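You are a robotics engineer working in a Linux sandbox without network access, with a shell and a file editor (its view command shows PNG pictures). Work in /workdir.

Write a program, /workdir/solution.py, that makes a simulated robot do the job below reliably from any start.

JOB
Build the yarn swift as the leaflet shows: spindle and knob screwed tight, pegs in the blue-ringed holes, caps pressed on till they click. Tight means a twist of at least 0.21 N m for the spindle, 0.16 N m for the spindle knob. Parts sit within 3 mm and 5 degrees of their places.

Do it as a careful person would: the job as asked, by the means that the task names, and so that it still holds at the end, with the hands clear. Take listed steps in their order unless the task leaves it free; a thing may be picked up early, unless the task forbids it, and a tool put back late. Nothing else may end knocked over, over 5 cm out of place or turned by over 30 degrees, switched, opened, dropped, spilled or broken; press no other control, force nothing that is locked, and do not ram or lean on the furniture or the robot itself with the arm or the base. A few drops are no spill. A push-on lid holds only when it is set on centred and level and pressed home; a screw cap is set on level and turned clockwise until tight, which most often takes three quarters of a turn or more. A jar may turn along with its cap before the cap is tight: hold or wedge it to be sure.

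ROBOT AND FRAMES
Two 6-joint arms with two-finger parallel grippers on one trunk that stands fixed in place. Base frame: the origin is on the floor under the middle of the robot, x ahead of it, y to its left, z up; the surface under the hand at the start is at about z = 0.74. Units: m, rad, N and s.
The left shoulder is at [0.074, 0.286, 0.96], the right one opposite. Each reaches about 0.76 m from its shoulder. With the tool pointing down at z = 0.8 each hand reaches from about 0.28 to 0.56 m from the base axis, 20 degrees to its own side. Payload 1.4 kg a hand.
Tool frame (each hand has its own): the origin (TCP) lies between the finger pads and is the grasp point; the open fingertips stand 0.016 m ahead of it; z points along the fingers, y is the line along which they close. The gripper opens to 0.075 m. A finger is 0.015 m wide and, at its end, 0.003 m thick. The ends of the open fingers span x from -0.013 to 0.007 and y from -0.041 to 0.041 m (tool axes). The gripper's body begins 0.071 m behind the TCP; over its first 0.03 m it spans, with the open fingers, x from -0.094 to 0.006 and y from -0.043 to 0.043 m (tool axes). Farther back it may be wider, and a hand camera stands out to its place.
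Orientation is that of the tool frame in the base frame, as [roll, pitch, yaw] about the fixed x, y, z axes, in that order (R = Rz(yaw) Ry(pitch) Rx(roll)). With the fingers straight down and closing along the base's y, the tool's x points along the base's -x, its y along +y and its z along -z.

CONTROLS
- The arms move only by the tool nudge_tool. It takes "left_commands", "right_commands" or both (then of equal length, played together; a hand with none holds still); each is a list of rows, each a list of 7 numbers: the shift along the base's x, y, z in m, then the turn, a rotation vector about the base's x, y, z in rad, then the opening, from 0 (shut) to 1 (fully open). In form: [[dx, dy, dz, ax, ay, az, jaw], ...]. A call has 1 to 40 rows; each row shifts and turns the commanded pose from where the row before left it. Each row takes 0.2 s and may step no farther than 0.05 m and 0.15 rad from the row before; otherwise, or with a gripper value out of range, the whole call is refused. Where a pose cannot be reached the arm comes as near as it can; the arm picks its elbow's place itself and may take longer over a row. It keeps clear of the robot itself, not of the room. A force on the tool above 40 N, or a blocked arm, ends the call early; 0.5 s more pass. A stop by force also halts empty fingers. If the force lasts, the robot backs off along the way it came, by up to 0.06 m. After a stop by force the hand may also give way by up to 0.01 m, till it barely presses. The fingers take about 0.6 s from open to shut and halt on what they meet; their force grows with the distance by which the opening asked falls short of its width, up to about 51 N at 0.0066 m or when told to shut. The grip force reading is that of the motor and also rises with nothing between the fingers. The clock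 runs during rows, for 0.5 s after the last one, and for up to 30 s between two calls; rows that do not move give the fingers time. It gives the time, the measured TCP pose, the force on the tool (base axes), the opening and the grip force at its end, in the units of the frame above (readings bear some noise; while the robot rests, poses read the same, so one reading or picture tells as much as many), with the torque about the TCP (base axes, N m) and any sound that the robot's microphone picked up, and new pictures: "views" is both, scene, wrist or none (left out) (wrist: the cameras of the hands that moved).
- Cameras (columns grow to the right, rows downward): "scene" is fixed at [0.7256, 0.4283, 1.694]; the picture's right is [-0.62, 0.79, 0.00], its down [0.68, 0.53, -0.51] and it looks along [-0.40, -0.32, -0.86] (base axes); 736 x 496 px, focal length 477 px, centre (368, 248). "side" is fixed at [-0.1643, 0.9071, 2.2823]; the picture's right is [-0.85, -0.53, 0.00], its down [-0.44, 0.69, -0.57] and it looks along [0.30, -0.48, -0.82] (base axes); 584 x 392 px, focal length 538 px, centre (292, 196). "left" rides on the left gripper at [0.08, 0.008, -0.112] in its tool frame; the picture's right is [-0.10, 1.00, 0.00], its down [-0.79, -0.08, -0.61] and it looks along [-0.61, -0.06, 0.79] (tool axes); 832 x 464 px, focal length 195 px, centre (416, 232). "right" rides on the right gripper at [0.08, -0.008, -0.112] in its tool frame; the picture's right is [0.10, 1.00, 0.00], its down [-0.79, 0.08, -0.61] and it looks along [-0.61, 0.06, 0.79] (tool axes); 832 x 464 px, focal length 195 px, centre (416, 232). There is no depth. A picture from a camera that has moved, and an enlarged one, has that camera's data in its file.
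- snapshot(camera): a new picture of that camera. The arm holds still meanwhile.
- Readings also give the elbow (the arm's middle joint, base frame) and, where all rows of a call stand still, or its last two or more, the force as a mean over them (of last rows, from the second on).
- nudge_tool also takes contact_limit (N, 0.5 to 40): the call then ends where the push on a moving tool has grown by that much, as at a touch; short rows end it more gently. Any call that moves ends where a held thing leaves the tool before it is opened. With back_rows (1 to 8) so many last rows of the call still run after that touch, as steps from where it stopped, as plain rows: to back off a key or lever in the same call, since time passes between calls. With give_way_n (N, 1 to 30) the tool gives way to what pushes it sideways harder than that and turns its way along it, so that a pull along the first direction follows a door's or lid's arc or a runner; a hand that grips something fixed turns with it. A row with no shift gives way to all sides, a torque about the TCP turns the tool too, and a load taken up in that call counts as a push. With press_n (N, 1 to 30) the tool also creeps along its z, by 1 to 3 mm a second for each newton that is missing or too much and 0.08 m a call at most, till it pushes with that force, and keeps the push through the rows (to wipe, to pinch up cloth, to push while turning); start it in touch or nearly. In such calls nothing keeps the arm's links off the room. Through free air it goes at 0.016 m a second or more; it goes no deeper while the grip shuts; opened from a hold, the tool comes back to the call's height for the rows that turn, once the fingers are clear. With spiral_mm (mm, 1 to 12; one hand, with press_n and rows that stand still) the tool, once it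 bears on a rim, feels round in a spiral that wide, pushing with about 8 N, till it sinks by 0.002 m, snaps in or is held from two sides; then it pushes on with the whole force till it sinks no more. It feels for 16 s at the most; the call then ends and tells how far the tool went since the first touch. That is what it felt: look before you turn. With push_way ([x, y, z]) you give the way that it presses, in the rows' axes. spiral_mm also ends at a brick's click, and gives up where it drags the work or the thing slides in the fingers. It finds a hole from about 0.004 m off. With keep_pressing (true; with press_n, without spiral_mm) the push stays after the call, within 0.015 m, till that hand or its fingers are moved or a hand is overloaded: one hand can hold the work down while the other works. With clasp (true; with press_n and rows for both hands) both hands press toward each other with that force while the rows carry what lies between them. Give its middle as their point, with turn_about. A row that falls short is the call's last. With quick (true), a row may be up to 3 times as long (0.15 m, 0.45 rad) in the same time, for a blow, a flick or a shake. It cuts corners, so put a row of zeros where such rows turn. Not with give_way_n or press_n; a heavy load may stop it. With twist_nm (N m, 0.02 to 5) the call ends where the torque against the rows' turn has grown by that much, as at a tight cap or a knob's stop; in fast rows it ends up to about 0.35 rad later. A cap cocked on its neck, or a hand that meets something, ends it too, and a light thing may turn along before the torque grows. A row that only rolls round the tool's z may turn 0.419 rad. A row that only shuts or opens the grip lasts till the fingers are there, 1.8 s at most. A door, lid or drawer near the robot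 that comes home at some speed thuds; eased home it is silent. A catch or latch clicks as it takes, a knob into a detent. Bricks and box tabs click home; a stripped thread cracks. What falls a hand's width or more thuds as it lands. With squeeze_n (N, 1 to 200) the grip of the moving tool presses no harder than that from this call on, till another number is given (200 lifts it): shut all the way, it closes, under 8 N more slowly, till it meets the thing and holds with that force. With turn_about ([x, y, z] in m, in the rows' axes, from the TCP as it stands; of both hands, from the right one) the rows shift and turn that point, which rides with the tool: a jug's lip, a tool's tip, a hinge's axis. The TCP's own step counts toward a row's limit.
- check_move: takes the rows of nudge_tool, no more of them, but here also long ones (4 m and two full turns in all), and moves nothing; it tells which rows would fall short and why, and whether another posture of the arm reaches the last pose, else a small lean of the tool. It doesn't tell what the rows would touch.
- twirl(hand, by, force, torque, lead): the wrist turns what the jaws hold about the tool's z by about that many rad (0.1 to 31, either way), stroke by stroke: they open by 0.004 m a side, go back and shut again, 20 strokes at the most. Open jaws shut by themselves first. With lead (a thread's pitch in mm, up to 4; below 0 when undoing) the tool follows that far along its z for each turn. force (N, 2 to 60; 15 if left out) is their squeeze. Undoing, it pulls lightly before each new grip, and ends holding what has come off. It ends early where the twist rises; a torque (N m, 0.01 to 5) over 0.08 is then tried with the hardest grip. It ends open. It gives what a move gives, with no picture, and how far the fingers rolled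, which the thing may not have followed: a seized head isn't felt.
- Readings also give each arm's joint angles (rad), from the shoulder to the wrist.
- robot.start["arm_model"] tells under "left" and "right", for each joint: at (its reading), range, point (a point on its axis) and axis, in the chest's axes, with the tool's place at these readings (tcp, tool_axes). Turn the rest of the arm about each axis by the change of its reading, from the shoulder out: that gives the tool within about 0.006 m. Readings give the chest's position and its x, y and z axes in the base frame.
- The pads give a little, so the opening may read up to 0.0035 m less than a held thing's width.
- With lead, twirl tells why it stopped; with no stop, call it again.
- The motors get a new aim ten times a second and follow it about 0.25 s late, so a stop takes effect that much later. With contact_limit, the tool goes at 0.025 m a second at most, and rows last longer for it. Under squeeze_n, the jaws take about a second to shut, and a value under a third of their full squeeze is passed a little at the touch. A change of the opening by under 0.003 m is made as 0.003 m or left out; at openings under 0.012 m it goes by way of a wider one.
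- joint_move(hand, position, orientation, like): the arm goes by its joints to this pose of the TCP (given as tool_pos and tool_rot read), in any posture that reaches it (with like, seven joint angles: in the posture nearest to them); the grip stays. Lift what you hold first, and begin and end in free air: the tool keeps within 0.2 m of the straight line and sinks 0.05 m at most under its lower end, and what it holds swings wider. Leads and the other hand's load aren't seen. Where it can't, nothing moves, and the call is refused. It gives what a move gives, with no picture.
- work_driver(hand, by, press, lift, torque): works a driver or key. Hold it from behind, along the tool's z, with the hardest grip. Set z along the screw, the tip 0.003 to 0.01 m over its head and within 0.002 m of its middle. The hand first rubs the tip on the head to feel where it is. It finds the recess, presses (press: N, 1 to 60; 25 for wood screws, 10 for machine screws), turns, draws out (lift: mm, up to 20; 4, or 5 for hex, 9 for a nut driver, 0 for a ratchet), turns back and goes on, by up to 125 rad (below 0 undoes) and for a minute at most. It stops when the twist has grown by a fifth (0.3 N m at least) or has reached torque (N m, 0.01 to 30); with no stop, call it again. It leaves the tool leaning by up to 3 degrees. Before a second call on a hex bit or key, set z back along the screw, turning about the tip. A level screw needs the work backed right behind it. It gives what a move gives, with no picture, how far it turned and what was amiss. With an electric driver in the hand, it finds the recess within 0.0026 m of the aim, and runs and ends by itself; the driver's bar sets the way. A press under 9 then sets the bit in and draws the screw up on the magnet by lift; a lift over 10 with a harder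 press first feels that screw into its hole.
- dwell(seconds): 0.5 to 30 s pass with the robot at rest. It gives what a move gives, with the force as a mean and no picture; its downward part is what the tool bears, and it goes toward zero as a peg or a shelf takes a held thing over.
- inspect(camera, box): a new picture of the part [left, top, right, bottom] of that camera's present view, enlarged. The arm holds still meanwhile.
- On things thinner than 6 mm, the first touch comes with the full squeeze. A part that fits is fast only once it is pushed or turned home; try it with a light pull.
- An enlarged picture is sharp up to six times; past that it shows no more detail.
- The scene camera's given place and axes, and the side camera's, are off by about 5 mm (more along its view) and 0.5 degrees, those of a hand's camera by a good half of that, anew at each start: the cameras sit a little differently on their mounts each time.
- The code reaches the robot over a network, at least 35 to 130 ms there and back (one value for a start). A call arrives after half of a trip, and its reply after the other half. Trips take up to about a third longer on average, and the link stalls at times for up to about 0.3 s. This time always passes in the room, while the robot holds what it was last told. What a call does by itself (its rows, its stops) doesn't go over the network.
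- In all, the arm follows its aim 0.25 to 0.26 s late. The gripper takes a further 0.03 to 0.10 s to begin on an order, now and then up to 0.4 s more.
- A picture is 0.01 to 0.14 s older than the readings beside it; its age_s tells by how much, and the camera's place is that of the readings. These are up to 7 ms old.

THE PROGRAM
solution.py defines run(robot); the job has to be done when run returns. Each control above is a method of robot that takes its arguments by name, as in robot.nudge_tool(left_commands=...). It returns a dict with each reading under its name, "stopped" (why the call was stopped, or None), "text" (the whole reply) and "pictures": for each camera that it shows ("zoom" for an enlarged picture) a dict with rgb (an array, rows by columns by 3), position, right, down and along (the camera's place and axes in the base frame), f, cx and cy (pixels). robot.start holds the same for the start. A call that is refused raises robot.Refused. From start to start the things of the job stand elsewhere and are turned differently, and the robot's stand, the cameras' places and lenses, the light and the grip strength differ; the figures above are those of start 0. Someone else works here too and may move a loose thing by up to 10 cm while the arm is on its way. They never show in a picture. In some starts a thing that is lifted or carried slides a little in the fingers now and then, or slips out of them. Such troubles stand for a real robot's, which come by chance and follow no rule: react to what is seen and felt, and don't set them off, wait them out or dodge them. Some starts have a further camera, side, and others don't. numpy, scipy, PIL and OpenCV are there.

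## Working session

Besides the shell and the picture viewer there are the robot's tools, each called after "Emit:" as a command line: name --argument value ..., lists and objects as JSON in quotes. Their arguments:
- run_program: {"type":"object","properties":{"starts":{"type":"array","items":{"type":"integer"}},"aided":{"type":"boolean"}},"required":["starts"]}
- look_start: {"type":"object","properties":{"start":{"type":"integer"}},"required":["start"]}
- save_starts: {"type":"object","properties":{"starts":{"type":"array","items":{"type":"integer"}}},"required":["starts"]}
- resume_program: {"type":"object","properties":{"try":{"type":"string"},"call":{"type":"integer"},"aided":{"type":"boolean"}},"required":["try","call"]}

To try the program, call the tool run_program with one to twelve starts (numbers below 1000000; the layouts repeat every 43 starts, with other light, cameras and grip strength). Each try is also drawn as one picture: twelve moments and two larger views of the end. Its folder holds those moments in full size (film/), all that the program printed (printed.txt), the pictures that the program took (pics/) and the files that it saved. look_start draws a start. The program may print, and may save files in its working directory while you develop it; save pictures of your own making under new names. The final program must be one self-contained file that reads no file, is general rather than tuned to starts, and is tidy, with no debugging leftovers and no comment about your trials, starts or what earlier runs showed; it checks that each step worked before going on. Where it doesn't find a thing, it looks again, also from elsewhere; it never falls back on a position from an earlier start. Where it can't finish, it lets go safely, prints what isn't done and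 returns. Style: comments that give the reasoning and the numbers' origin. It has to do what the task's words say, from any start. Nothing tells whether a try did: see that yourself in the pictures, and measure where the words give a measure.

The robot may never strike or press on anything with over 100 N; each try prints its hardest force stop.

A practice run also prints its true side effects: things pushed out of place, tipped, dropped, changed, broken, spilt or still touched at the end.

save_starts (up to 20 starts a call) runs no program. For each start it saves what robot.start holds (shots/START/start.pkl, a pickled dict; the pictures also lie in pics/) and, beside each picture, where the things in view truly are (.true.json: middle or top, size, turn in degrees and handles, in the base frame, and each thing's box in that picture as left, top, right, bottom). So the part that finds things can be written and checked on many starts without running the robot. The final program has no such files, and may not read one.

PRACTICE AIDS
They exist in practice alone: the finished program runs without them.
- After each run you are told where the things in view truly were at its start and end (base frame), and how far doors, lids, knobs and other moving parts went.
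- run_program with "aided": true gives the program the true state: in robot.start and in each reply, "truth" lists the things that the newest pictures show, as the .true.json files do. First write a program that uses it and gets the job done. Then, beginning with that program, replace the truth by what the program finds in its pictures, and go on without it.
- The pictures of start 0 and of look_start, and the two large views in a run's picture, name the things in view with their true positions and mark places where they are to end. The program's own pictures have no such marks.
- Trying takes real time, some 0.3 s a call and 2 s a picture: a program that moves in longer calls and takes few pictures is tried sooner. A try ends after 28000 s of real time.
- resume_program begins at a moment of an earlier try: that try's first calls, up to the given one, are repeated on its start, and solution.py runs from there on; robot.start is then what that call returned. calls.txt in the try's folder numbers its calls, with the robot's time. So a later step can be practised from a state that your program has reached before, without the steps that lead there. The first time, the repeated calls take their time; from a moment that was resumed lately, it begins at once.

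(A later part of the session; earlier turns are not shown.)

Emit:
run_program --starts '[28,29,30,31,32,33,34,35,36,37]'

```text
start 28: the program ran to its end; ended at 1585 s after 1158 calls; force stops 0; side effects: none; picture: runs/041_start28/film.png
truly, at the start (base frame, m): pale swift foot middle [0.415, -0.01, 0.759], turned -90.0 degrees; dark swift foot middle [0.42, 0.325, 0.768], turned 0.0 degrees; nylon bush middle [0.26, -0.267, 0.754], turned 145.0 degrees; pale swift arm middle [0.47, 0.441, 0.759], turned 175.0 degrees; dark swift arm middle [0.42, 0.253, 0.766], turned 0.0 degrees; skein peg middle [0.49, -0.27, 0.808], turned -90.0 degrees; skein peg middle [0.49, -0.32, 0.808], turned -90.0 degrees; skein peg middle [0.49, -0.37, 0.808], turned -90.0 degrees; skein peg middle [0.49, -0.42, 0.808], turned -90.0 degrees; spindle middle [0.346, -0.396, 0.76], turned -147.0 degrees; spindle knob middle [0.27, -0.477, 0.751], turned -24.0 degrees; peg cap middle [0.42, -0.275, 0.758], turned -90.0 degrees; peg cap middle [0.36, -0.305, 0.758], turned -2.0 degrees; peg cap middle [0.545, -0.369, 0.75], turned 49.0 degrees; peg cap middle [0.251, -0.344, 0.758], turned 56.0 degrees; bar rest middle [0.42, 0.325, 0.748], turned -90.0 degrees
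truly, at the end (base frame, m): pale swift foot middle [0.386, -0.021, 0.759], turned -92.0 degrees; dark swift foot middle [0.386, -0.021, 0.752], turned -2.0 degrees; nylon bush middle [0.386, -0.021, 0.788], turned -176.0 degrees; pale swift arm middle [0.386, -0.022, 0.804], turned 133.0 degrees; dark swift arm middle [0.386, -0.022, 0.804], turned 42.0 degrees; skein peg middle [0.497, 0.078, 0.858], turned -33.0 degrees; skein peg middle [0.284, 0.088, 0.858], turned -32.0 degrees; skein peg middle [0.275, -0.122, 0.858], turned -36.0 degrees; skein peg middle [0.487, -0.132, 0.858], turned -45.0 degrees; spindle middle [0.386, -0.021, 0.795], turned -151.0 degrees; spindle knob middle [0.386, -0.021, 0.826], turned 76.0 degrees; peg cap middle [0.275, -0.122, 0.919], turned -34.0 degrees; peg cap middle [0.284, 0.088, 0.919], turned 71.0 degrees; peg cap middle [0.487, -0.132, 0.919], turned 88.0 degrees; peg cap middle [0.497, 0.078, 0.919], turned 161.0 degrees; peg rack middle [0.379, -0.345, 0.752], turned -90.0 degrees
.89 0.85 (-0.1 0.2 -0.5)> [138] in hand (-0.2 -0.1 -0.2 | -0.3 -0.1 -0.1) miss (2.2 -0.3 1.3 | 0.1 -0.2 -0.0)
cap 0.93/184 <sl 0.89 0.87 (-0.1 0.2 -0.7)> [139] in hand (-0.2 -0.1 -0.1 | -0.2 -0.1 -0.1) miss (0.7 0.3 -1.1 | 0.2 -0.0 -0.0)
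8:(0.7 -0.0 7.6) 5:(0.1 0.1 4.1) 2:(-0.4 -1.0 0.6) 0:(-1.8 -1.5 -3.3) cap 0.91/183 <sl 0.84 0.81 (-0.1 0.0 -0.3)> [140] in hand (-0.4 0.1 -0.0 | 1.2 -0.1 -0.2) LEFT [0.52 0.07 0.66]
cage 33.2 astir 0 astir 0  <l 0.88 [141] SEATED? cap (0.3 0.2 0.6 | -1.1 -0.2 0.0)
== step14_0 call 986 t 1402 cpu 307
plan cap 4.9 stops 0 [('r', 17, 15, 1.5), ('r', 17, 15, 0.3)]
examine cap 0.95 (-0.5 -0.2 0.3 | 0.0 -0.1 0.3) tilt 0
[142] examine cap 0.96 (0.4 -0.2 -0.2 | -0.0 -0.0 0.2) tilt 0
[143] at grip (-0.7 0.6 -0.0 | -0.1 -0.1 0.2) width 28.8
[144] cap 0.84/180 in hand (-0.4 -0.1 -0.6 | 0.2 -0.0 -0.1) plan cap 0.3 stops 0 [('r', 0, 15, 0.3)]
== hover998 call 998 t 1420 cpu 310
cap 0.71/179 <sl 0.87 0.86 (-0.1 -0.2 0.5)> [145] in hand (-0.6 -0.4 -0.1 | 1.7 0.0 -0.0) miss (0.4 -0.0 13.8 | -1.3 1.2 -0.0)
cap 0.72/179 <sl 0.74 0.82 (-0.0 -0.1 0.1)> [146] in hand (-0.3 -0.0 0.2 | -0.9 -0.0 -0.1) miss (-1.1 1.1 1.8 | 0.9 -0.4 0.0)
8:(-0.5 0.4 8.2) 5:(-0.3 -0.9 4.8) 2:(-1.0 -1.1 0.7) 0:(-2.2 -1.3 -3.6) [147] cap 0.58/182 [148] cap 0.58/182 <sl 0.69 0.73 (-0.5 -0.6 1.2)> [149] in hand (-0.7 0.1 -0.4 | 0.6 -0.1 -0.2) LEFT [-0.6  -0.11  0.5 ]
cage 33.6 astir 0 astir 0  <s 0.79 [150] SEATED? cap (-0.1 0.2 0.7 | 0.2 -0.3 0.0)
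== step15_0 call 1034 t 1450 cpu 322
astir 11  <s 0.82 [151] team [('r', 0.4, 15), ('l', 1.6, 45)]
 <s 0.82 [152]  <l 0.87 [153] at cap (0.2 0.7 -0.4 | -0.1 -0.2 0.0) width 28.6
 <s 0.88 [154]  <s 0.88 [155] at cap (-0.6 0.7 -2.6 | 0.3 0.4 -0.1) width 28.8
   ! nudge_tool 1063 None heard: snap, snap
press 18 (1.6 -1.5 -1.0 | -0.2 0.3 0.7) (-0.3 0.1 -1.0 | 0.0 0.1 -0.1)
cage 32.2 astir 0 astir 0 led (-1.0 1.0 0.3 | 0.2 0.0 0.3) cage 33.6 astir 0 astir 6 == step15_1 call 1091 t 1511 cpu 335
astir 0  <s 0.85 [156] team [('l', 0.4, 15), ('r', 1.0, 30)]
 <r 0.84 [157]  <r 0.90 [158] at cap (-0.4 0.5 0.7 | -0.0 0.2 -0.2) width 28.8
 <l 0.57 [159]  <l 0.55 [160] at cap (0.8 -0.8 1.1 | 0.2 0.1 -0.2) width 28.8
   ! nudge_tool 1122 None heard: snap, snap
press 18 (0.1 -3.1 1.7 | 0.9 0.4 0.1) (-2.4 -1.1 -1.8 | -0.5 -0.3 -0.0)
cage 32.8 astir 0 astir 0 led (-0.7 -0.6 -0.9 | -0.2 -0.1 0.3) cage 33.4 astir 0 astir 0 == step15_2 call 1150 t 1574 cpu 347
astir 0  <s 0.79 [161] CROSS 0.0
The swift is built.
ALL DONE cross 44.98774564156257

start 29: the program ran to its end; ended at 1506 s after 1083 calls; force stops 0; side effects: none; picture: runs/041_start29/film.png
truly, at the start (base frame, m): pale swift foot middle [0.365, 0.04, 0.759], turned -90.0 degrees; dark swift foot middle [0.37, 0.375, 0.768], turned 0.0 degrees; nylon bush middle [0.218, -0.223, 0.754], turned -53.0 degrees; pale swift arm middle [0.421, 0.499, 0.75], turned 0.0 degrees; dark swift arm middle [0.37, 0.303, 0.766], turned 0.0 degrees; skein peg middle [0.44, -0.22, 0.808], turned -90.0 degrees; skein peg middle [0.44, -0.27, 0.808], turned -90.0 degrees; skein peg middle [0.44, -0.32, 0.808], turned -90.0 degrees; skein peg middle [0.44, -0.37, 0.808], turned -90.0 degrees; spindle middle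 [0.222, -0.334, 0.76], turned 35.0 degrees; spindle knob middle [0.209, -0.412, 0.751], turned -119.0 degrees; peg cap middle [0.37, -0.225, 0.758], turned -90.0 degrees; peg cap middle [0.372, -0.275, 0.758], turned 92.0 degrees; peg cap middle [0.393, -0.434, 0.75], turned -40.0 degrees; peg cap middle [0.305, -0.265, 0.758], turned -90.0 degrees; peg rack middle [0.33, -0.295, 0.752], turned -90.0 degrees
truly, at the end (base frame, m): pale swift foot middle [0.374, 0.004, 0.759], turned -1.0 degrees; dark swift foot middle [0.374, 0.004, 0.752], turned -90.0 degrees; nylon bush middle [0.374, 0.004, 0.788], turned 80.0 degrees; pale swift arm middle [0.373, 0.004, 0.804], turned 44.0 degrees; dark swift arm middle [0.373, 0.004, 0.804], turned -46.0 degrees; skein peg middle [0.481, 0.108, 0.858], turned -30.0 degrees; skein peg middle [0.266, -0.101, 0.858], turned -60.0 degrees; skein peg middle [0.478, -0.103, 0.858], turned -76.0 degrees; skein peg middle [0.269, 0.111, 0.858], turned -31.0 degrees; spindle middle [0.374, 0.004, 0.795], turned -160.0 degrees; spindle knob middle [0.374, 0.004, 0.826], turned 101.0 degrees; peg cap middle [0.266, -0.101, 0.919], turned -58.0 degrees; peg cap middle [0.478, -0.103, 0.919], turned 137.0 degrees; peg cap middle [0.481, 0.108, 0.919], turned -11.0 degrees; peg cap middle [0.269, 0.111, 0.919], turned 31.0 degrees; bar rest middle [0.37, 0.375, 0.748], turned -90.0 degrees
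(0.2 -0.3 5.6) 5:(-0.5 -0.3 4.1) 2:(-0.9 -0.4 -0.8) 0:(-1.4 -0.5 -2.6) cap 0.74/182 <sl 0.75 0.65 (-1.4 -0.7 2.1)> [135] in hand (-0.4 0.2 0.2 | -0.4 -0.1 -0.0) LEFT [-0.45  0.62  0.45]
cage 32.4 astir 0 astir 0  <s 0.84 [136] SEATED? cap (-0.2 0.3 1.2 | -0.4 0.0 0.0)
== step14_0 call 911 t 1326 cpu 278
plan cap 6.0 stops 0 [('r', 17, 15, 2.6), ('r', 17, 15, 0.3)]
examine cap 0.94 (0.0 0.3 1.1 | 0.1 0.0 0.1) tilt 0
[137] examine cap 0.95 (0.5 -0.3 -0.2 | 0.0 0.0 0.0) tilt 0
[138] at grip (0.6 -0.4 0.3 | -0.2 0.0 -0.1) width 28.6
[139] cap 0.74/190 in hand (-0.4 -0.4 0.3 | 0.0 -0.0 -0.0) plan cap 0.3 stops 0 [('r', 0, 15, 0.3)]
== hover924 call 924 t 1344 cpu 282
cap 0.75/174 peg 0.67/39 <sl 0.88 0.87 (-1.5 -2.0 2.0)> [140] in hand (-0.6 -0.1 -1.0 | 0.6 0.2 0.2) miss (-0.6 0.6 12.4 | 0.3 0.2 -0.0)
[141] cap 0.69/192 peg 0.70/60 [142] cap 0.70/191 peg 0.70/60 <sl 0.88 0.85 (-1.1 -1.8 2.1)> [143] in hand (-0.8 -0.1 -0.3 | -0.4 0.1 0.1) miss (0.6 0.4 -1.0 | 0.6 -0.0 0.0)
8:(0.0 -0.5 8.1) 5:(-0.1 -0.6 3.8) 2:(-0.5 -0.7 1.9) 0:(-1.6 -1.9 -2.2) cap 0.83/196 peg 0.63/45 peg 0.63/38 <sl 0.80 0.80 (0.7 0.5 -1.0)> [144] in hand (-1.0 0.4 -0.5 | 0.2 0.1 0.0) LEFT [-0.91 -1.09  0.37]
cage 32.4 astir 0 astir 0 peg 0.59/38 peg 0.66/35 <s 0.89 [145] SEATED? cap (0.0 -0.2 0.1 | 0.4 0.3 0.0)
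== step15_0 call 960 t 1372 cpu 294
astir 0 cap 0.68/62 <s 0.76 [146] team [('r', 1.1, 31), ('l', 0.4, 15)]
 <s 0.88 [147]  <s 0.86 [148] at cap (-0.2 -0.6 0.6 | 0.0 -0.1 -0.3) width 28.8
 <r [149]  <r [150] at cap (-0.4 -0.0 -0.0 | -0.0 0.0 -0.2) width 28.4
   ! nudge_tool 988 None heard: snap, snap
press 18 (-2.6 -0.8 0.7 | -1.0 -1.0 -0.3) (0.3 -0.1 -1.3 | 0.1 0.2 -0.0)
cage 32.8 astir 0 astir 0 led (0.4 0.3 0.1 | 0.2 -0.1 0.2) cage 32.2 astir 0 astir 0 == step15_1 call 1016 t 1429 cpu 305
astir 0  <s 0.79 [151] team [('r', 0.4, 15), ('l', 1.1, 30)]
peg 0.63/34 peg 0.64/26 cap 0.63/19 <s 0.90 [152] peg 0.66/34 peg 0.67/27 <l 0.89 [153] at cap (0.6 -0.1 0.7 | -0.3 0.1 -0.1) width 28.6
 <s 0.77 [154]  <s 0.74 [155] at cap (-0.4 -0.1 0.6 | -0.2 0.1 0.2) width 28.8
   ! nudge_tool 1046 None heard: snap
press 18 (-0.9 -0.3 0.4 | 0.1 -0.7 -0.1) (0.7 0.8 -1.7 | 0.6 -0.2 0.2)
   ! nudge_tool 1047 None heard: snap
press 22 (-1.0 -0.1 -0.9 | 0.2 -0.8 -0.1) (0.0 0.3 -1.7 | 1.0 -0.3 0.0)
cage 32.2 astir 0 astir 0 led (-0.1 0.3 0.5 | 0.7 -0.1 -0.1) cage 32.8 astir 0 astir 9 == step15_2 call 1075 t 1496 cpu 317
astir 0  <s 0.78 [156] CROSS 0.1
The swift is built.
ALL DONE cross -135.14087503110395

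start 30: the program ran to its end; ended at 1539 s after 1156 calls; force stops 0; side effects: none; picture: runs/041_start30/film.png
truly, at the start (base frame, m): pale swift foot middle [0.415, 0.04, 0.759], turned -90.0 degrees; dark swift foot middle [0.42, 0.375, 0.768], turned 0.0 degrees; nylon bush middle [0.257, -0.245, 0.754], turned 48.0 degrees; pale swift arm middle [0.42, 0.447, 0.766], turned 0.0 degrees; dark swift arm middle [0.42, 0.303, 0.766], turned 0.0 degrees; skein peg middle [0.49, -0.22, 0.808], turned -90.0 degrees; skein peg middle [0.49, -0.27, 0.808], turned -90.0 degrees; skein peg middle [0.49, -0.32, 0.808], turned -90.0 degrees; skein peg middle [0.49, -0.37, 0.808], turned -90.0 degrees; spindle middle [0.272, -0.326, 0.76], turned 135.0 degrees; spindle knob middle [0.287, -0.443, 0.751], turned 112.0 degrees; peg cap middle [0.42, -0.225, 0.758], turned -90.0 degrees; peg cap middle [0.42, -0.29, 0.758], turned -90.0 degrees; peg cap middle [0.531, -0.435, 0.75], turned -120.0 degrees; peg cap middle [0.337, -0.287, 0.758], turned 34.0 degrees; peg rack middle [0.38, -0.295, 0.752], turned -90.0 degrees
truly, at the end (base frame, m): pale swift foot middle [0.368, 0.018, 0.759], turned 0.0 degrees; dark swift foot middle [0.368, 0.018, 0.752], turned -90.0 degrees; nylon bush middle [0.368, 0.018, 0.788], turned -164.0 degrees; pale swift arm middle [0.368, 0.018, 0.804], turned 45.0 degrees; dark swift arm middle [0.368, 0.018, 0.804], turned -46.0 degrees; skein peg middle [0.471, -0.09, 0.858], turned -76.0 degrees; skein peg middle [0.261, -0.088, 0.858], turned -47.0 degrees; skein peg middle [0.474, 0.124, 0.858], turned -60.0 degrees; skein peg middle [0.264, 0.126, 0.858], turned -18.0 degrees; spindle middle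 [0.368, 0.018, 0.795], turned 2.0 degrees; spindle knob middle [0.368, 0.018, 0.826], turned -156.0 degrees; peg cap middle [0.471, -0.09, 0.919], turned -104.0 degrees; peg cap middle [0.261, -0.088, 0.919], turned -47.0 degrees; peg cap middle [0.264, 0.126, 0.919], turned -47.0 degrees; peg cap middle [0.474, 0.124, 0.919], turned 107.0 degrees; bar rest middle [0.42, 0.375, 0.748], turned -90.0 degrees
78 (-0.6 -0.5 0.7)> [139] in hand (-0.5 -0.1 0.0 | -0.5 0.0 -0.0) miss (0.9 -1.2 -0.1 | 0.4 -0.8 0.0)
8:(0.1 -0.4 7.6) 5:(-0.2 -0.2 6.1) 2:(-1.1 -0.5 -0.8) 0:(-1.6 -0.5 -1.3) cap 0.91/164 <ls 0.78 0.73 (-0.6 -0.5 0.5)> [140] in hand (-0.5 -0.1 0.3 | -0.1 -0.0 -0.1) LEFT [-0.23 -0.04  0.1 ]
cage 32.8 astir 0 astir 0  <s 0.71 [141] SEATED? cap (0.4 0.5 0.3 | -0.5 0.3 -0.0)
== step14_0 call 987 t 1363 cpu 288
plan cap 5.1 stops 0 [('r', 17, 15, 1.7), ('r', 17, 15, 0.4)]
examine cap 0.95 (0.3 0.5 0.6 | -0.0 0.0 0.1) tilt 0
[142] examine cap 0.96 (0.4 -0.1 -0.1 | -0.0 0.0 0.1) tilt 0
[143] at grip (-0.4 0.3 0.8 | -0.2 -0.0 -0.0) width 28.8
[144] cap 0.88/183 in hand (0.0 0.7 0.1 | 0.7 0.1 0.1) plan cap 0.4 stops 0 [('r', 0, 16, 0.4)]
== hover1000 call 1000 t 1380 cpu 291
cap 0.73/193 <ls 0.67 0.90 (0.1 -0.1 -0.0)> [145] in hand (-0.3 -0.4 -0.1 | 1.8 0.1 0.0) miss (1.2 -0.4 8.5 | -1.5 1.2 0.0)
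[146] cap 0.69/192 [147] cap 0.69/194 <ls 0.66 0.88 (0.1 -0.0 0.1)> [148] in hand (-0.4 0.0 -0.3 | -0.1 0.0 0.0) miss (0.2 -0.2 1.5 | 0.2 -0.3 -0.0)
8:(-0.6 0.3 7.3) 5:(-0.6 -0.6 3.9) 2:(-0.4 -0.4 2.9) 0:(-1.7 -1.6 -0.4) [149] cap 0.59/192 [150] cap 0.68/196 <ls 0.71 0.87 (0.7 0.5 -0.3)> [151] in hand (-0.6 0.4 0.7 | -1.5 0.0 0.1) LEFT [-0.12  0.04  0.85]
cage 32.8 astir 0 astir 0  <s 0.91 [152] SEATED? cap (0.4 -0.4 0.1 | -1.0 -0.7 -0.0)
== step15_0 call 1034 t 1407 cpu 304
astir 0  <s 0.85 [153] team [('l', 1.1, 30), ('r', 0.5, 15)]
 <s 0.83 [154]  <s 0.89 [155] at cap (0.7 -0.3 0.4 | -0.0 -0.2 0.0) width 28.8
cap 0.67/24 <l [156]  <l [157] at cap (0.3 0.5 0.6 | -0.1 0.1 0.0) width 28.8
   ! nudge_tool 1060 None heard: snap, snap
press 18 (-2.2 -1.5 4.4 | 0.9 -0.2 -0.0) (0.1 -0.1 -1.5 | 0.0 0.0 -0.1)
cage 32.8 astir 0 astir 0 led (1.5 -1.3 -0.3 | -0.0 -0.1 -0.1) cage 32.8 astir 0 astir 0 == step15_1 call 1088 t 1462 cpu 314
astir 0  <s 0.83 [158] team [('l', 0.4, 15), ('r', 1.6, 30)]
peg 0.68/33 <s 0.90 [159]  <r 0.79 [160] at cap (0.7 0.4 0.0 | -0.0 -0.1 0.2) width 28.8
 <s 0.80 [161]  <l 0.50 [162] at cap (-0.1 -1.3 -1.4 | 0.2 0.3 -0.1) width 28.8
   ! nudge_tool 1119 None heard: snap
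press 18 (-0.7 -0.3 1.0 | 0.1 0.3 0.2) (0.4 1.3 -1.7 | -0.4 -0.7 0.2)
   ! nudge_tool 1120 None heard: snap
press 22 (-0.7 -0.5 0.7 | 0.3 0.3 0.2) (0.3 1.3 -1.4 | -0.3 -0.7 -0.0)
cage 33.8 astir 13 astir 0 led (1.4 1.2 1.2 | -0.2 -0.6 0.0) cage 32.8 astir 0 astir 0 == step15_2 call 1148 t 1529 cpu 328
astir 0  <s 0.84 [163] CROSS 0.0
The swift is built.
ALL DONE cross -135.03293610075144

start 31: the program ran to its end; ended at 1484 s after 1026 calls; force stops 0; side effects: none; picture: runs/041_start31/film.png
truly, at the start (base frame, m): pale swift foot middle [0.465, 0.04, 0.759], turned -90.0 degrees; dark swift foot middle [0.47, 0.375, 0.768], turned 0.0 degrees; nylon bush middle [0.287, -0.299, 0.753], turned 111.0 degrees; pale swift arm middle [0.554, 0.496, 0.757], turned 0.0 degrees; dark swift arm middle [0.47, 0.303, 0.766], turned 0.0 degrees; skein peg middle [0.54, -0.22, 0.808], turned -90.0 degrees; skein peg middle [0.54, -0.27, 0.808], turned -90.0 degrees; skein peg middle [0.54, -0.32, 0.808], turned -90.0 degrees; skein peg middle [0.54, -0.37, 0.808], turned -90.0 degrees; spindle middle [0.411, -0.342, 0.76], turned 126.0 degrees; spindle knob middle [0.344, -0.386, 0.759], turned -25.0 degrees; peg cap middle [0.316, -0.186, 0.755], turned 3.0 degrees; peg cap middle [0.494, -0.28, 0.758], turned 11.0 degrees; peg cap middle [0.465, -0.424, 0.75], turned -162.0 degrees; peg cap middle [0.405, -0.265, 0.758], turned -90.0 degrees; bar rest middle [0.47, 0.375, 0.748], turned -90.0 degrees
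truly, at the end (base frame, m): pale swift foot middle [0.386, -0.009, 0.759], turned -107.0 degrees; dark swift foot middle [0.386, -0.009, 0.752], turned -16.0 degrees; nylon bush middle [0.387, -0.008, 0.788], turned -97.0 degrees; pale swift arm middle [0.387, -0.009, 0.804], turned -62.0 degrees; dark swift arm middle [0.387, -0.008, 0.804], turned 28.0 degrees; skein peg middle [0.518, 0.062, 0.858], turned -46.0 degrees; skein peg middle [0.255, -0.079, 0.858], turned -47.0 degrees; skein peg middle [0.457, -0.141, 0.858], turned -61.0 degrees; skein peg middle [0.315, 0.123, 0.858], turned -32.0 degrees; spindle middle [0.386, -0.009, 0.795], turned -79.0 degrees; spindle knob middle [0.386, -0.009, 0.826], turned 64.0 degrees; peg cap middle [0.255, -0.079, 0.919], turned -32.0 degrees; peg cap middle [0.457, -0.141, 0.919], turned 20.0 degrees; peg cap middle [0.315, 0.123, 0.919], turned -72.0 degrees; peg cap middle [0.518, 0.062, 0.919], turned -105.0 degrees; bar rest middle [0.47, 0.375, 0.748], turned -90.0 degrees
step14_0 call 835 t 1271 cpu 247
plan cap 4.5 stops 0 [('r', 16, 0, 1.0), ('r', 16, 30, 0.5)]
examine cap 0.82 (0.2 -0.2 0.5 | 3.7 -1.7 0.6) tilt 26
[112] examine cap 0.82 (-0.4 0.1 -0.4 | -0.3 1.7 -0.9) tilt 26
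[113] at grip (-0.3 -0.8 -0.2 | -0.3 -0.1 -0.1) width 29.0
[114] cap 0.86/164 in hand (0.2 0.1 0.4 | -1.0 0.0 0.1) plan cap 0.4 stops 0 [('r', 0, 28, 0.4)]
== hover848 call 848 t 1292 cpu 250
cap 0.86/160 <ls 0.82 0.80 (-1.4 -2.3 1.3)> [115] in hand (0.3 0.5 -1.9 | 0.6 0.1 0.3) miss (0.0 -2.9 13.8 | -0.4 0.5 -0.0)
cap 0.90/165 <ls 0.79 0.78 (-0.6 -1.2 0.5)> [116] in hand (0.0 -0.1 -0.5 | -0.5 0.1 0.4) miss (1.4 -2.4 -1.7 | 0.1 0.1 0.0)
cap 0.92/169 <ls 0.80 0.79 (-0.4 -1.1 0.5)> [117] in hand (-0.1 -0.0 0.1 | -0.5 0.1 0.4) miss (-0.0 -0.9 -2.2 | 0.1 -0.2 -0.0)
8:(-0.9 -0.9 7.2) 5:(-0.4 -1.7 5.8) 2:(-0.3 0.9 2.7) 0:(0.2 -0.5 -1.0) cap 0.88/166 <ls 0.65 0.67 (-0.7 -1.2 0.7)> [118] in hand (-0.2 -0.0 0.2 | -0.4 0.0 0.1) LEFT [-1.59 -0.41  6.76]
cap 0.95/165 <ls 0.65 0.64 (-0.8 -1.5 0.6)> [119] in hand (-0.1 0.0 -0.5 | 1.3 0.2 0.3) miss (-1.5 -1.0 2.1 | -0.9 0.3 0.0)
8:(-1.4 -0.6 6.6) 5:(-0.7 -1.5 4.4) 2:(-0.7 -0.8 0.6) 0:(-3.1 -5.1 -5.4) cap 0.96/169 <sl 0.68 0.75 (-0.1 -0.6 0.2)> [120] in hand (-0.1 -0.0 -0.1 | 0.1 0.2 0.2) LEFT [-0.37 -0.08  1.12]
cage 32.9 astir 0 astir 0  <s 0.88 [121] SEATED? cap (0.1 -0.1 0.3 | -1.4 -0.7 0.0)
== step15_0 call 903 t 1339 cpu 270
astir 0  <s 0.85 [122] team [('l', 1.2, 45), ('r', 0.4, 15)]
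 <s 0.77 [123]  <s 0.79 [124] at cap (-0.2 0.7 -0.5 | 0.2 0.1 -0.0) width 28.6
 <s 0.86 [125]  <s 0.85 [126] at cap (-0.9 0.1 0.3 | -0.0 -0.0 0.2) width 29.0
   ! nudge_tool 932 None heard: snap, snap
press 18 (-0.2 1.5 -3.0 | -0.1 -0.4 -0.1) (0.4 -0.1 -0.9 | -0.2 0.1 0.0)
cage 33.1 astir 0 astir 0 led (-0.0 0.3 1.1 | 0.1 -0.2 -0.1) cage 33.6 astir 0 astir 0 == step15_1 call 960 t 1406 cpu 282
astir 0  <s 0.87 [127] team [('l', 0.5, 15), ('r', 1.4, 15)]
 <s 0.89 [128]  <s 0.89 [129] at cap (0.2 0.4 0.6 | -0.2 -0.2 0.1) width 28.8
 <s 0.94 [130]  <s 0.93 [131] at cap (0.3 0.5 -0.1 | 0.2 0.0 -0.1) width 28.8
   ! nudge_tool 989 None heard: snap
press 18 (0.3 -1.0 0.3 | 0.8 0.2 0.0) (0.6 -0.3 -0.1 | -0.2 -0.2 0.0)
   ! nudge_tool 990 None heard: snap
press 22 (-0.3 -1.4 0.5 | 0.8 0.2 -0.0) (-0.6 -0.8 -0.5 | -0.2 -0.0 0.1)
cage 32.4 astir 0 astir 0 led (0.3 0.6 -0.5 | -0.2 -0.1 0.1) cage 32.4 astir 0 astir 0 == step15_2 call 1018 t 1474 cpu 294
astir 0  <s 0.90 [132] CROSS -0.3
The swift is built.
ALL DONE cross -134.72932830277836

start 32: the program ran to its end; ended at 1583 s after 1142 calls; force stops 0; side effects: none; picture: runs/041_start32/film.png
truly, at the start (base frame, m): pale swift foot middle [0.415, 0.04, 0.759], turned -90.0 degrees; dark swift foot middle [0.42, 0.375, 0.768], turned 0.0 degrees; nylon bush middle [0.295, -0.271, 0.754], turned -75.0 degrees; pale swift arm middle [0.42, 0.447, 0.766], turned 0.0 degrees; dark swift arm middle [0.42, 0.303, 0.766], turned 0.0 degrees; skein peg middle [0.49, -0.22, 0.808], turned -90.0 degrees; skein peg middle [0.49, -0.27, 0.808], turned -90.0 degrees; skein peg middle [0.49, -0.32, 0.808], turned -90.0 degrees; skein peg middle [0.49, -0.37, 0.808], turned -90.0 degrees; spindle middle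 [0.342, -0.426, 0.752], turned 78.0 degrees; spindle knob middle [0.252, -0.424, 0.757], turned 7.0 degrees; peg cap middle [0.42, -0.225, 0.758], turned -90.0 degrees; peg cap middle [0.369, -0.267, 0.758], turned 115.0 degrees; peg cap middle [0.43, -0.403, 0.755], turned -23.0 degrees; peg cap middle [0.23, -0.324, 0.755], turned -147.0 degrees; bar rest middle [0.42, 0.375, 0.748], turned -90.0 degrees
truly, at the end (base frame, m): pale swift foot middle [0.383, -0.009, 0.759], turned -86.0 degrees; dark swift foot middle [0.383, -0.008, 0.752], turned 4.0 degrees; nylon bush middle [0.383, -0.009, 0.788], turned -83.0 degrees; pale swift arm middle [0.384, -0.009, 0.804], turned -40.0 degrees; dark swift arm middle [0.384, -0.009, 0.804], turned 51.0 degrees; skein peg middle [0.478, 0.107, 0.858], turned -172.0 degrees; skein peg middle [0.289, -0.126, 0.858], turned -179.0 degrees; skein peg middle [0.498, -0.106, 0.858], turned -55.0 degrees; skein peg middle [0.276, 0.089, 0.859], turned -85.0 degrees; spindle middle [0.383, -0.009, 0.795], turned 106.0 degrees; spindle knob middle [0.383, -0.009, 0.826], turned 112.0 degrees; peg cap middle [0.285, 0.089, 0.919], turned -112.0 degrees; peg cap middle [0.289, -0.126, 0.919], turned 28.0 degrees; peg cap middle [0.478, 0.107, 0.919], turned -26.0 degrees; peg cap middle [0.498, -0.106, 0.919], turned 141.0 degrees; bar rest middle [0.42, 0.375, 0.748], turned -90.0 degrees
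 2.7) 0:(0.8 -1.2 1.1) [139] cap 0.68/167 peg 0.62/13 [140] cap 0.69/167 peg 0.62/13 <ls 0.75 0.78 (-0.9 -1.1 1.3)> [141] in hand (-0.1 0.1 -0.6 | 0.9 -0.2 -0.4) LEFT [ 1.82 -1.47  6.49]
cap 0.73/183 <ls 0.58 0.74 (-0.2 -0.2 0.2)> [142] in hand (-0.3 0.0 0.2 | -0.4 -0.2 -0.2) miss (0.3 -0.1 3.1 | -0.6 0.6 -0.0)
[143] cap 0.70/185 cap 0.70/185 <ls 0.69 0.82 (-0.6 -0.5 0.7)> [144] in hand (-0.3 -0.1 -0.1 | -0.0 -0.2 -0.2) miss (2.3 1.8 2.2 | 0.3 -0.4 0.0)
[145] cap 0.67/183 peg 0.67/14 [146] cap 0.67/183 peg 0.67/14 <ls 0.71 0.80 (-0.7 -0.7 0.8)> [147] in hand (-0.3 -0.0 0.1 | -0.3 -0.3 -0.3) miss (1.3 1.1 1.2 | 0.3 -0.6 0.0)
8:(0.6 -0.1 8.6) 5:(-1.0 -1.4 5.4) 2:(-1.0 -1.2 1.2) 0:(-2.8 -2.5 -4.2) cap 0.70/167 <ls 0.53 0.74 (-0.9 -0.9 1.6)> [148] in hand (0.2 0.1 -0.5 | 1.0 0.0 -0.0) LEFT [-0.74  0.18  0.31]
cage 33.5 astir 0 astir 0  <s 0.87 [149] SEATED? cap (-0.3 0.3 0.3 | 0.5 0.9 0.0)
== step15_0 call 987 t 1409 cpu 301
astir 18  <s 0.81 [150] team [('l', 0.4, 15), ('r', 1.2, 45)]
AMISS (2.2 -2.4 5.3 | -1.0 -0.7 -0.0)
[151] peg 0.67/26 peg 0.66/34 peg 0.59/37 cap 0.54/24 cap 0.63/19 [152] peg 0.64/26 peg 0.66/34 peg 0.60/36 cap 0.54/24 cap 0.63/19 <s 0.86 [153] [154] peg 0.50/25 [155] peg 0.48/26 <s 0.86 [156] at cap (-1.1 0.8 -1.1 | 0.2 0.4 -0.1) width 29.0
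 <s 0.85 [157]  <s 0.86 [158] at cap (0.2 -2.0 0.3 | -0.1 -0.2 -0.3) width 28.6
   ! nudge_tool 1017 None heard: snap
press 18 (1.3 0.5 0.8 | 0.1 0.2 -0.1) (-0.2 0.1 -0.3 | -0.1 -0.2 -0.0)
   ! nudge_tool 1018 None heard: snap
press 22 (0.8 0.6 0.0 | 0.1 0.3 -0.2) (-0.1 -0.2 -1.1 | -0.1 -0.1 -0.1)
cage 32.8 astir 5 astir 0 led (0.3 1.1 0.8 | -0.0 -0.4 -0.0) cage 33.3 astir 3 astir 0 == step15_1 call 1046 t 1476 cpu 315
astir 0  <s 0.82 [159] team [('r', 0.6, 15), ('l', 1.3, 30)]
 <s 0.88 [160]  <s 0.86 [161] at cap (-0.1 0.5 0.4 | -0.0 0.2 -0.1) width 28.7
 <s 0.69 [162]  <s 0.68 [163] at cap (0.6 -0.1 2.2 | 0.0 -0.2 0.0) width 28.8
   ! nudge_tool 1076 None heard: snap, snap
press 18 (0.4 -3.3 -0.9 | -0.2 -0.7 -0.1) (0.3 2.0 -1.7 | 0.2 0.3 -0.1)
cage 32.4 astir 0 astir 0 led (0.5 1.5 -2.7 | 0.1 0.1 0.1) cage 33.7 astir 5122 cage 33.4 astir 3435 cage 32.4 astir 0 astir 0 == step15_2 call 1122 t 1560 cpu 330
astir 0 [164] peg 0.21/77 [165] peg 0.32/78 <s 0.84 [166] LOST peg
== step15_3 call 1130 t 1569 cpu 335
seek peg
astir 2 [167] peg 0.19/75  <s 0.78 [168] == step15_4 call 1136 t 1575 cpu 340
astir 19 [169] peg 0.21/76  <s 0.80 [170] CROSS -0.7
The swift is built.
ALL DONE cross -134.32533556316855

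start 33: the program ran to its end; ended at 686 s after 349 calls; force stops 0; side effects: sw spindle is still touched; picture: runs/041_start33/film.png
truly, at the start (base frame, m): pale swift foot middle [0.415, -0.06, 0.759], turned -90.0 degrees; dark swift foot middle [0.42, 0.275, 0.768], turned 0.0 degrees; nylon bush middle [0.238, -0.362, 0.754], turned 84.0 degrees; pale swift arm middle [0.474, 0.394, 0.758], turned -6.0 degrees; dark swift arm middle [0.42, 0.203, 0.766], turned 0.0 degrees; skein peg middle [0.49, -0.32, 0.808], turned -90.0 degrees; skein peg middle [0.49, -0.37, 0.808], turned -90.0 degrees; skein peg middle [0.49, -0.42, 0.808], turned -90.0 degrees; skein peg middle [0.49, -0.47, 0.808], turned -90.0 degrees; spindle middle [0.321, -0.391, 0.76], turned 72.0 degrees; spindle knob middle [0.251, -0.526, 0.751], turned 109.0 degrees; peg cap middle [0.42, -0.325, 0.758], turned -90.0 degrees; peg cap middle [0.373, -0.379, 0.758], turned 30.0 degrees; peg cap middle [0.43, -0.52, 0.75], turned -91.0 degrees; peg cap middle [0.281, -0.298, 0.758], turned -178.0 degrees; peg rack middle [0.38, -0.395, 0.752], turned -90.0 degrees
truly, at the end (base frame, m): pale swift foot middle [0.394, -0.03, 0.759], turned -174.0 degrees; dark swift foot middle [0.394, -0.03, 0.752], turned -84.0 degrees; nylon bush middle [0.239, -0.363, 0.753], turned 83.0 degrees; pale swift arm middle [0.474, 0.394, 0.758], turned -6.0 degrees; dark swift arm middle [0.42, 0.203, 0.766], turned 0.0 degrees; skein peg middle [0.494, -0.324, 0.808], turned -91.0 degrees; skein peg middle [0.494, -0.374, 0.808], turned -91.0 degrees; skein peg middle [0.493, -0.424, 0.808], turned -91.0 degrees; skein peg middle [0.492, -0.475, 0.808], turned -91.0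 degrees; spindle middle [0.409, -0.019, 0.809], turned 120.0 degrees; spindle knob middle [0.251, -0.526, 0.751], turned 109.0 degrees; peg cap middle [0.424, -0.328, 0.758], turned -91.0 degrees; peg cap middle [0.376, -0.382, 0.758], turned 29.0 degrees; peg cap middle [0.43, -0.52, 0.75], turned -91.0 degrees; peg cap middle [0.284, -0.3, 0.758], turned -178.0 degrees; bar rest middle [0.42, 0.275, 0.748], turned -90.0 degrees
0.87 (1.3 0.6 2.8 | -0.2 0.3 1.1) tilt 102
[33] at grip (0.1 0.3 -0.4 | -0.0 0.0 0.1) width 30.5
[34] spindle 0.96/282 in hand (2.2 -0.2 -1.2 | -1.3 0.2 -0.8) plan spindle 8.5 stops 20 [('r', 0, 3, 0.6), ('r', 56, 45, 3.3), ('r', 56, 60, 1.6)]
[35] spindle 0.58/220 [36] spindle 0.57/220 in hand (-0.0 0.4 -0.1 | -1.0 -0.0 -0.2) AMISS (-0.4 0.2 13.8 | -0.4 0.0 0.1)
set down (1.0 -0.6 18.1 | -1.3 0.1 0.1)
AMISS (1.6 -1.0 -10.6 | 0.2 -0.1 -0.2)
plan spindle 5.8 stops 20 [('r', 55, 45, 1.1), ('r', 55, 60, 1.7)]
examine spindle 0.67 (1.0 0.1 2.8 | 0.9 0.3 -0.6) tilt 106
[37] examine spindle 0.62 (0.2 0.6 0.0 | -0.8 0.1 -0.2) tilt 105
[38] at grip (-1.0 -0.4 -0.8 | 0.2 0.4 -0.1) width 10.7
[39] spindle 0.53/96 [40] spindle 0.42/132 in hand (1.2 -3.6 0.8 | 2.8 -0.0 0.2) plan spindle 1.5 stops 20 [('r', 0, 57, 1.5)]
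== hover301 call 301 t 607 cpu 229
[41] spindle 0.64/165 pale foot 0.26/145 dark foot 0.01/182 [42] spindle 0.62/164 pale foot 0.20/162 dark foot 0.04/204 <s 0.76 (-0.7 -0.3 0.6)> [43] in hand (2.9 -0.5 -3.4 | 0.4 0.4 -0.1) LOST pale foot
== step2_9 call 304 t 607 cpu 234
seek pale foot
astir 0  <s 0.79 [44] == step2_10 call 312 t 621 cpu 237
[45] spindle 0.77/162 in hand (2.0 -0.3 0.2 | 1.0 0.0 0.1) plan spindle 1.7 stops 0 [('r', 0, 56, 1.7)]
== hover316 call 316 t 633 cpu 238
[46] spindle 0.65/170 pale foot 0.25/141 dark foot 0.01/177 [47] spindle 0.64/172 pale foot 0.25/166 dark foot 0.01/180 <s 0.29 [48] in hand (2.2 0.4 -2.0 | -0.2 0.2 -0.1) LOST pale foot
== step2_11 call 319 t 633 cpu 242
seek pale foot
astir 0  <s 0.75 [49] == step2_12 call 327 t 646 cpu 245
[50] spindle 0.76/153 in hand (1.9 -0.3 0.6 | 0.8 0.1 0.0) plan spindle 1.9 stops 0 [('r', 0, 55, 1.9)]
== hover331 call 331 t 658 cpu 246
[51] spindle 0.59/176 pale foot 0.22/155 dark foot 0.01/180 [52] spindle 0.60/177 pale foot 0.26/169 dark foot 0.01/171 <s 0.26 [53] in hand (1.9 0.4 -1.7 | -0.2 -0.0 -0.0) LOST pale foot
== step2_13 call 334 t 658 cpu 250
seek pale foot
astir 0  <s 0.80 [54] == step2_14 call 342 t 671 cpu 253
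[55] spindle 0.75/175 in hand (1.8 -0.2 1.0 | 0.5 -0.0 0.0) plan spindle 1.9 stops 0 [('r', 0, 55, 1.9)]
== hover346 call 346 t 682 cpu 254
[56] spindle 0.61/178 pale foot 0.04/132 dark foot 0.01/198 [57] spindle 0.61/179 pale foot 0.23/164 dark foot 0.01/199 <s 0.29 [58] in hand (1.8 0.4 -1.3 | -0.2 -0.0 -0.0) LOST pale foot
== step2_15 call 349 t 682 cpu 258
CRASH Trouble('fifteen tries failed') build:2288 < go:2408 < guarded:2403
== crash call 349 t 682 cpu 258

start 34: the program ran to its end; ended at 1493 s after 1100 calls; force stops 0; side effects: none; picture: runs/041_start34/film.png
truly, at the start (base frame, m): pale swift foot middle [0.365, 0.14, 0.759], turned -90.0 degrees; dark swift foot middle [0.37, 0.475, 0.768], turned 0.0 degrees; nylon bush middle [0.227, -0.088, 0.752], turned -176.0 degrees; pale swift arm middle [0.37, 0.547, 0.766], turned 0.0 degrees; dark swift arm middle [0.37, 0.403, 0.766], turned 0.0 degrees; skein peg middle [0.44, -0.12, 0.808], turned -90.0 degrees; skein peg middle [0.44, -0.17, 0.808], turned -90.0 degrees; skein peg middle [0.44, -0.22, 0.808], turned -90.0 degrees; skein peg middle [0.44, -0.27, 0.808], turned -90.0 degrees; spindle middle [0.281, -0.285, 0.755], turned 81.0 degrees; spindle knob middle [0.211, -0.281, 0.759], turned -10.0 degrees; peg cap middle [0.37, -0.125, 0.758], turned -90.0 degrees; peg cap middle [0.389, -0.187, 0.758], turned 13.0 degrees; peg cap middle [0.442, -0.338, 0.75], turned 139.0 degrees; peg cap middle [0.203, -0.148, 0.758], turned -63.0 degrees; bar rest middle [0.37, 0.475, 0.748], turned -90.0 degrees
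truly, at the end (base frame, m): pale swift foot middle [0.4, 0.061, 0.759], turned 13.0 degrees; dark swift foot middle [0.4, 0.061, 0.752], turned -76.0 degrees; nylon bush middle [0.399, 0.062, 0.788], turned -70.0 degrees; pale swift arm middle [0.399, 0.061, 0.804], turned -122.0 degrees; dark swift arm middle [0.399, 0.061, 0.804], turned -32.0 degrees; skein peg middle [0.478, 0.188, 0.858], turned -62.0 degrees; skein peg middle [0.32, -0.067, 0.858], turned -78.0 degrees; skein peg middle [0.271, 0.14, 0.858], turned -46.0 degrees; skein peg middle [0.527, -0.016, 0.858], turned -106.0 degrees; spindle knob middle [0.4, 0.061, 0.826], turned 151.0 degrees; peg cap middle [0.271, 0.139, 0.919], turned -76.0 degrees; peg cap middle [0.32, -0.067, 0.919], turned 8.0 degrees; peg cap middle [0.478, 0.188, 0.919], turned 118.0 degrees; peg cap middle [0.527, -0.016, 0.919], turned 57.0 degrees; bar rest middle [0.37, 0.475, 0.748], turned -90.0 degrees; peg rack middle [0.329, -0.195, 0.752], turned -90.0 degrees
0.99/167 <sl 0.74 0.80 (-0.1 -0.3 -0.1)> [127] in hand (-0.0 0.4 0.1 | -0.1 -0.0 -0.1) miss (-0.7 1.8 10.4 | 0.2 -0.1 0.0)
cap 0.99/169 <sl 0.69 0.76 (0.1 0.1 -0.2)> [128] in hand (-0.0 0.1 0.6 | -1.7 -0.1 0.0) miss (-1.1 0.9 -1.0 | 1.6 -0.7 0.0)
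8:(0.5 -0.2 8.3) 5:(-0.5 -2.3 2.3) 2:(0.0 -0.7 0.3) 0:(-0.4 -1.8 -3.3) cap 0.96/167 <sl 0.54 0.72 (0.1 0.1 -0.2)> [129] in hand (0.0 -0.1 0.0 | 1.1 0.0 -0.1) LEFT [ 0.39 -0.16  0.22]
cage 32.5 astir 0 astir 17  <l 0.75 [130] SEATED? cap (-0.4 0.4 -0.1 | -0.1 -0.2 -0.0)
== step14_0 call 929 t 1314 cpu 282
plan cap 4.9 stops 0 [('r', 17, 15, 1.6), ('r', 17, 15, 0.4)]
examine cap 0.94 (-0.5 0.1 0.7 | 0.1 0.1 0.0) tilt 0
[131] examine cap 0.96 (0.0 -0.1 0.2 | 0.0 -0.0 0.0) tilt 0
[132] at grip (0.1 -0.1 0.7 | -0.1 0.1 0.0) width 28.6
[133] cap 0.87/183 in hand (-0.0 -0.5 -1.1 | 0.4 0.1 0.1) plan cap 0.4 stops 0 [('r', 0, 15, 0.4)]
== hover941 call 941 t 1330 cpu 285
cap 0.83/181 <ls 0.69 0.89 (-0.1 -0.2 0.2)> [134] in hand (-0.1 -0.3 1.3 | -0.3 0.0 0.0) miss (2.1 -0.6 9.1 | -0.3 -0.5 -0.0)
cap 0.74/180 <sl 0.89 0.69 (-0.6 -0.5 0.8)> [135] in hand (-0.1 -0.1 0.3 | -0.2 0.1 0.2) miss (-0.5 0.5 -0.5 | 0.2 0.2 0.0)
8:(0.9 0.4 9.1) 5:(0.6 0.1 4.1) 2:(0.8 0.7 2.0) 0:(-0.2 -0.7 -2.8) [136] cap 0.64/180 [137] cap 0.64/180 <sl 0.73 0.62 (-0.5 -0.4 1.0)> [138] in hand (-0.1 0.1 -0.5 | 0.8 0.0 0.0) LEFT [-0.15 -0.18  0.47]
cage 33.3 astir 0 astir 0  <s 0.92 [139] SEATED? cap (0.2 0.3 0.9 | -0.7 -1.1 -0.0)
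== step15_0 call 976 t 1359 cpu 297
astir 0  <s 0.86 [140] team [('r', 0.5, 15), ('l', 1.1, 30)]
 <s 0.91 [141]  <l 0.65 [142] at cap (0.3 0.4 -0.6 | 0.0 -0.0 0.2) width 28.8
 <s 0.84 [143]  <s 0.82 [144] at cap (0.2 -0.0 0.1 | -0.1 0.3 0.1) width 28.8
   ! nudge_tool 1005 None heard: snap, snap
press 18 (-2.6 1.6 0.0 | -0.5 -1.0 -0.1) (-0.8 -0.5 -0.7 | 0.5 0.1 -0.1)
cage 32.8 astir 0 astir 0 led (-0.7 -0.6 0.5 | 0.3 0.3 -0.2) cage 33.6 astir 0 astir 0 == step15_1 call 1033 t 1420 cpu 309
astir 0  <s 0.82 [145] team [('l', 0.4, 15), ('r', 2.4, 45)]
 <s 0.77 [146]  <s 0.86 [147] at cap (-0.5 0.6 0.2 | 0.1 -0.1 -0.0) width 28.6
 <s 0.88 [148]  <s 0.90 [149] at cap (0.5 -0.4 -0.1 | 0.2 -0.2 -0.1) width 28.6
   ! nudge_tool 1064 None heard: snap, snap
press 18 (3.1 0.6 -1.0 | -0.5 -0.2 0.0) (-1.3 -0.0 -0.6 | -0.4 -0.2 0.1)
cage 32.5 astir 0 astir 0 led (-1.1 0.7 0.5 | -0.5 -0.3 0.1) cage 33.3 astir 0 astir 0 == step15_2 call 1092 t 1483 cpu 322
astir 0  <s 0.81 [150] CROSS -0.1
The swift is built.
ALL DONE cross -134.8871063452125

start 35: the program ran to its end; ended at 1550 s after 1170 calls; force stops 0; side effects: none; picture: runs/041_start35/film.png
truly, at the start (base frame, m): pale swift foot middle [0.515, 0.04, 0.759], turned -90.0 degrees; dark swift foot middle [0.52, 0.375, 0.768], turned 0.0 degrees; nylon bush middle [0.342, -0.192, 0.752], turned -20.0 degrees; pale swift arm middle [0.52, 0.447, 0.766], turned 0.0 degrees; dark swift arm middle [0.52, 0.303, 0.766], turned 0.0 degrees; skein peg middle [0.59, -0.22, 0.808], turned -90.0 degrees; skein peg middle [0.59, -0.27, 0.808], turned -90.0 degrees; skein peg middle [0.59, -0.32, 0.808], turned -90.0 degrees; skein peg middle [0.59, -0.37, 0.808], turned -90.0 degrees; spindle middle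 [0.469, -0.385, 0.755], turned 87.0 degrees; spindle knob middle [0.382, -0.362, 0.759], turned 77.0 degrees; peg cap middle [0.475, -0.283, 0.758], turned -163.0 degrees; peg cap middle [0.331, -0.272, 0.755], turned 4.0 degrees; peg cap middle [0.654, -0.349, 0.75], turned -153.0 degrees; peg cap middle [0.532, -0.29, 0.758], turned 72.0 degrees; bar rest middle [0.52, 0.375, 0.748], turned -90.0 degrees
truly, at the end (base frame, m): pale swift foot middle [0.411, -0.019, 0.759], turned -42.0 degrees; dark swift foot middle [0.412, -0.019, 0.752], turned 49.0 degrees; nylon bush middle [0.412, -0.019, 0.788], turned -93.0 degrees; pale swift arm middle [0.412, -0.02, 0.804], turned 2.0 degrees; dark swift arm middle [0.411, -0.02, 0.804], turned -87.0 degrees; skein peg middle [0.404, 0.13, 0.858], turned -60.0 degrees; skein peg middle [0.561, -0.015, 0.858], turned -42.0 degrees; skein peg middle [0.262, -0.025, 0.858], turned -27.0 degrees; skein peg middle [0.418, -0.169, 0.858], turned -72.0 degrees; spindle middle [0.411, -0.019, 0.795], turned -69.0 degrees; spindle knob middle [0.411, -0.019, 0.826], turned 119.0 degrees; peg cap middle [0.418, -0.169, 0.919], turned 174.0 degrees; peg cap middle [0.561, -0.015, 0.919], turned -88.0 degrees; peg cap middle [0.404, 0.13, 0.919], turned -92.0 degrees; peg cap middle [0.262, -0.025, 0.919], turned 89.0 degrees; bar rest middle [0.52, 0.375, 0.748], turned -90.0 degrees
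0.5 1.2)> [147] in hand (-0.6 0.0 -0.0 | -0.2 0.0 0.1) miss (-0.1 0.4 -1.0 | -0.0 -0.0 0.0)
8:(0.2 0.6 7.7) 5:(0.9 1.6 6.4) 2:(-0.1 0.3 1.4) 0:(-1.2 0.2 -2.1) cap 0.70/184 <ls 0.58 0.70 (-1.1 -0.6 1.5)> [148] in hand (-0.5 -0.0 0.1 | 0.6 -0.1 -0.1) LEFT [-0.46  0.45  0.92]
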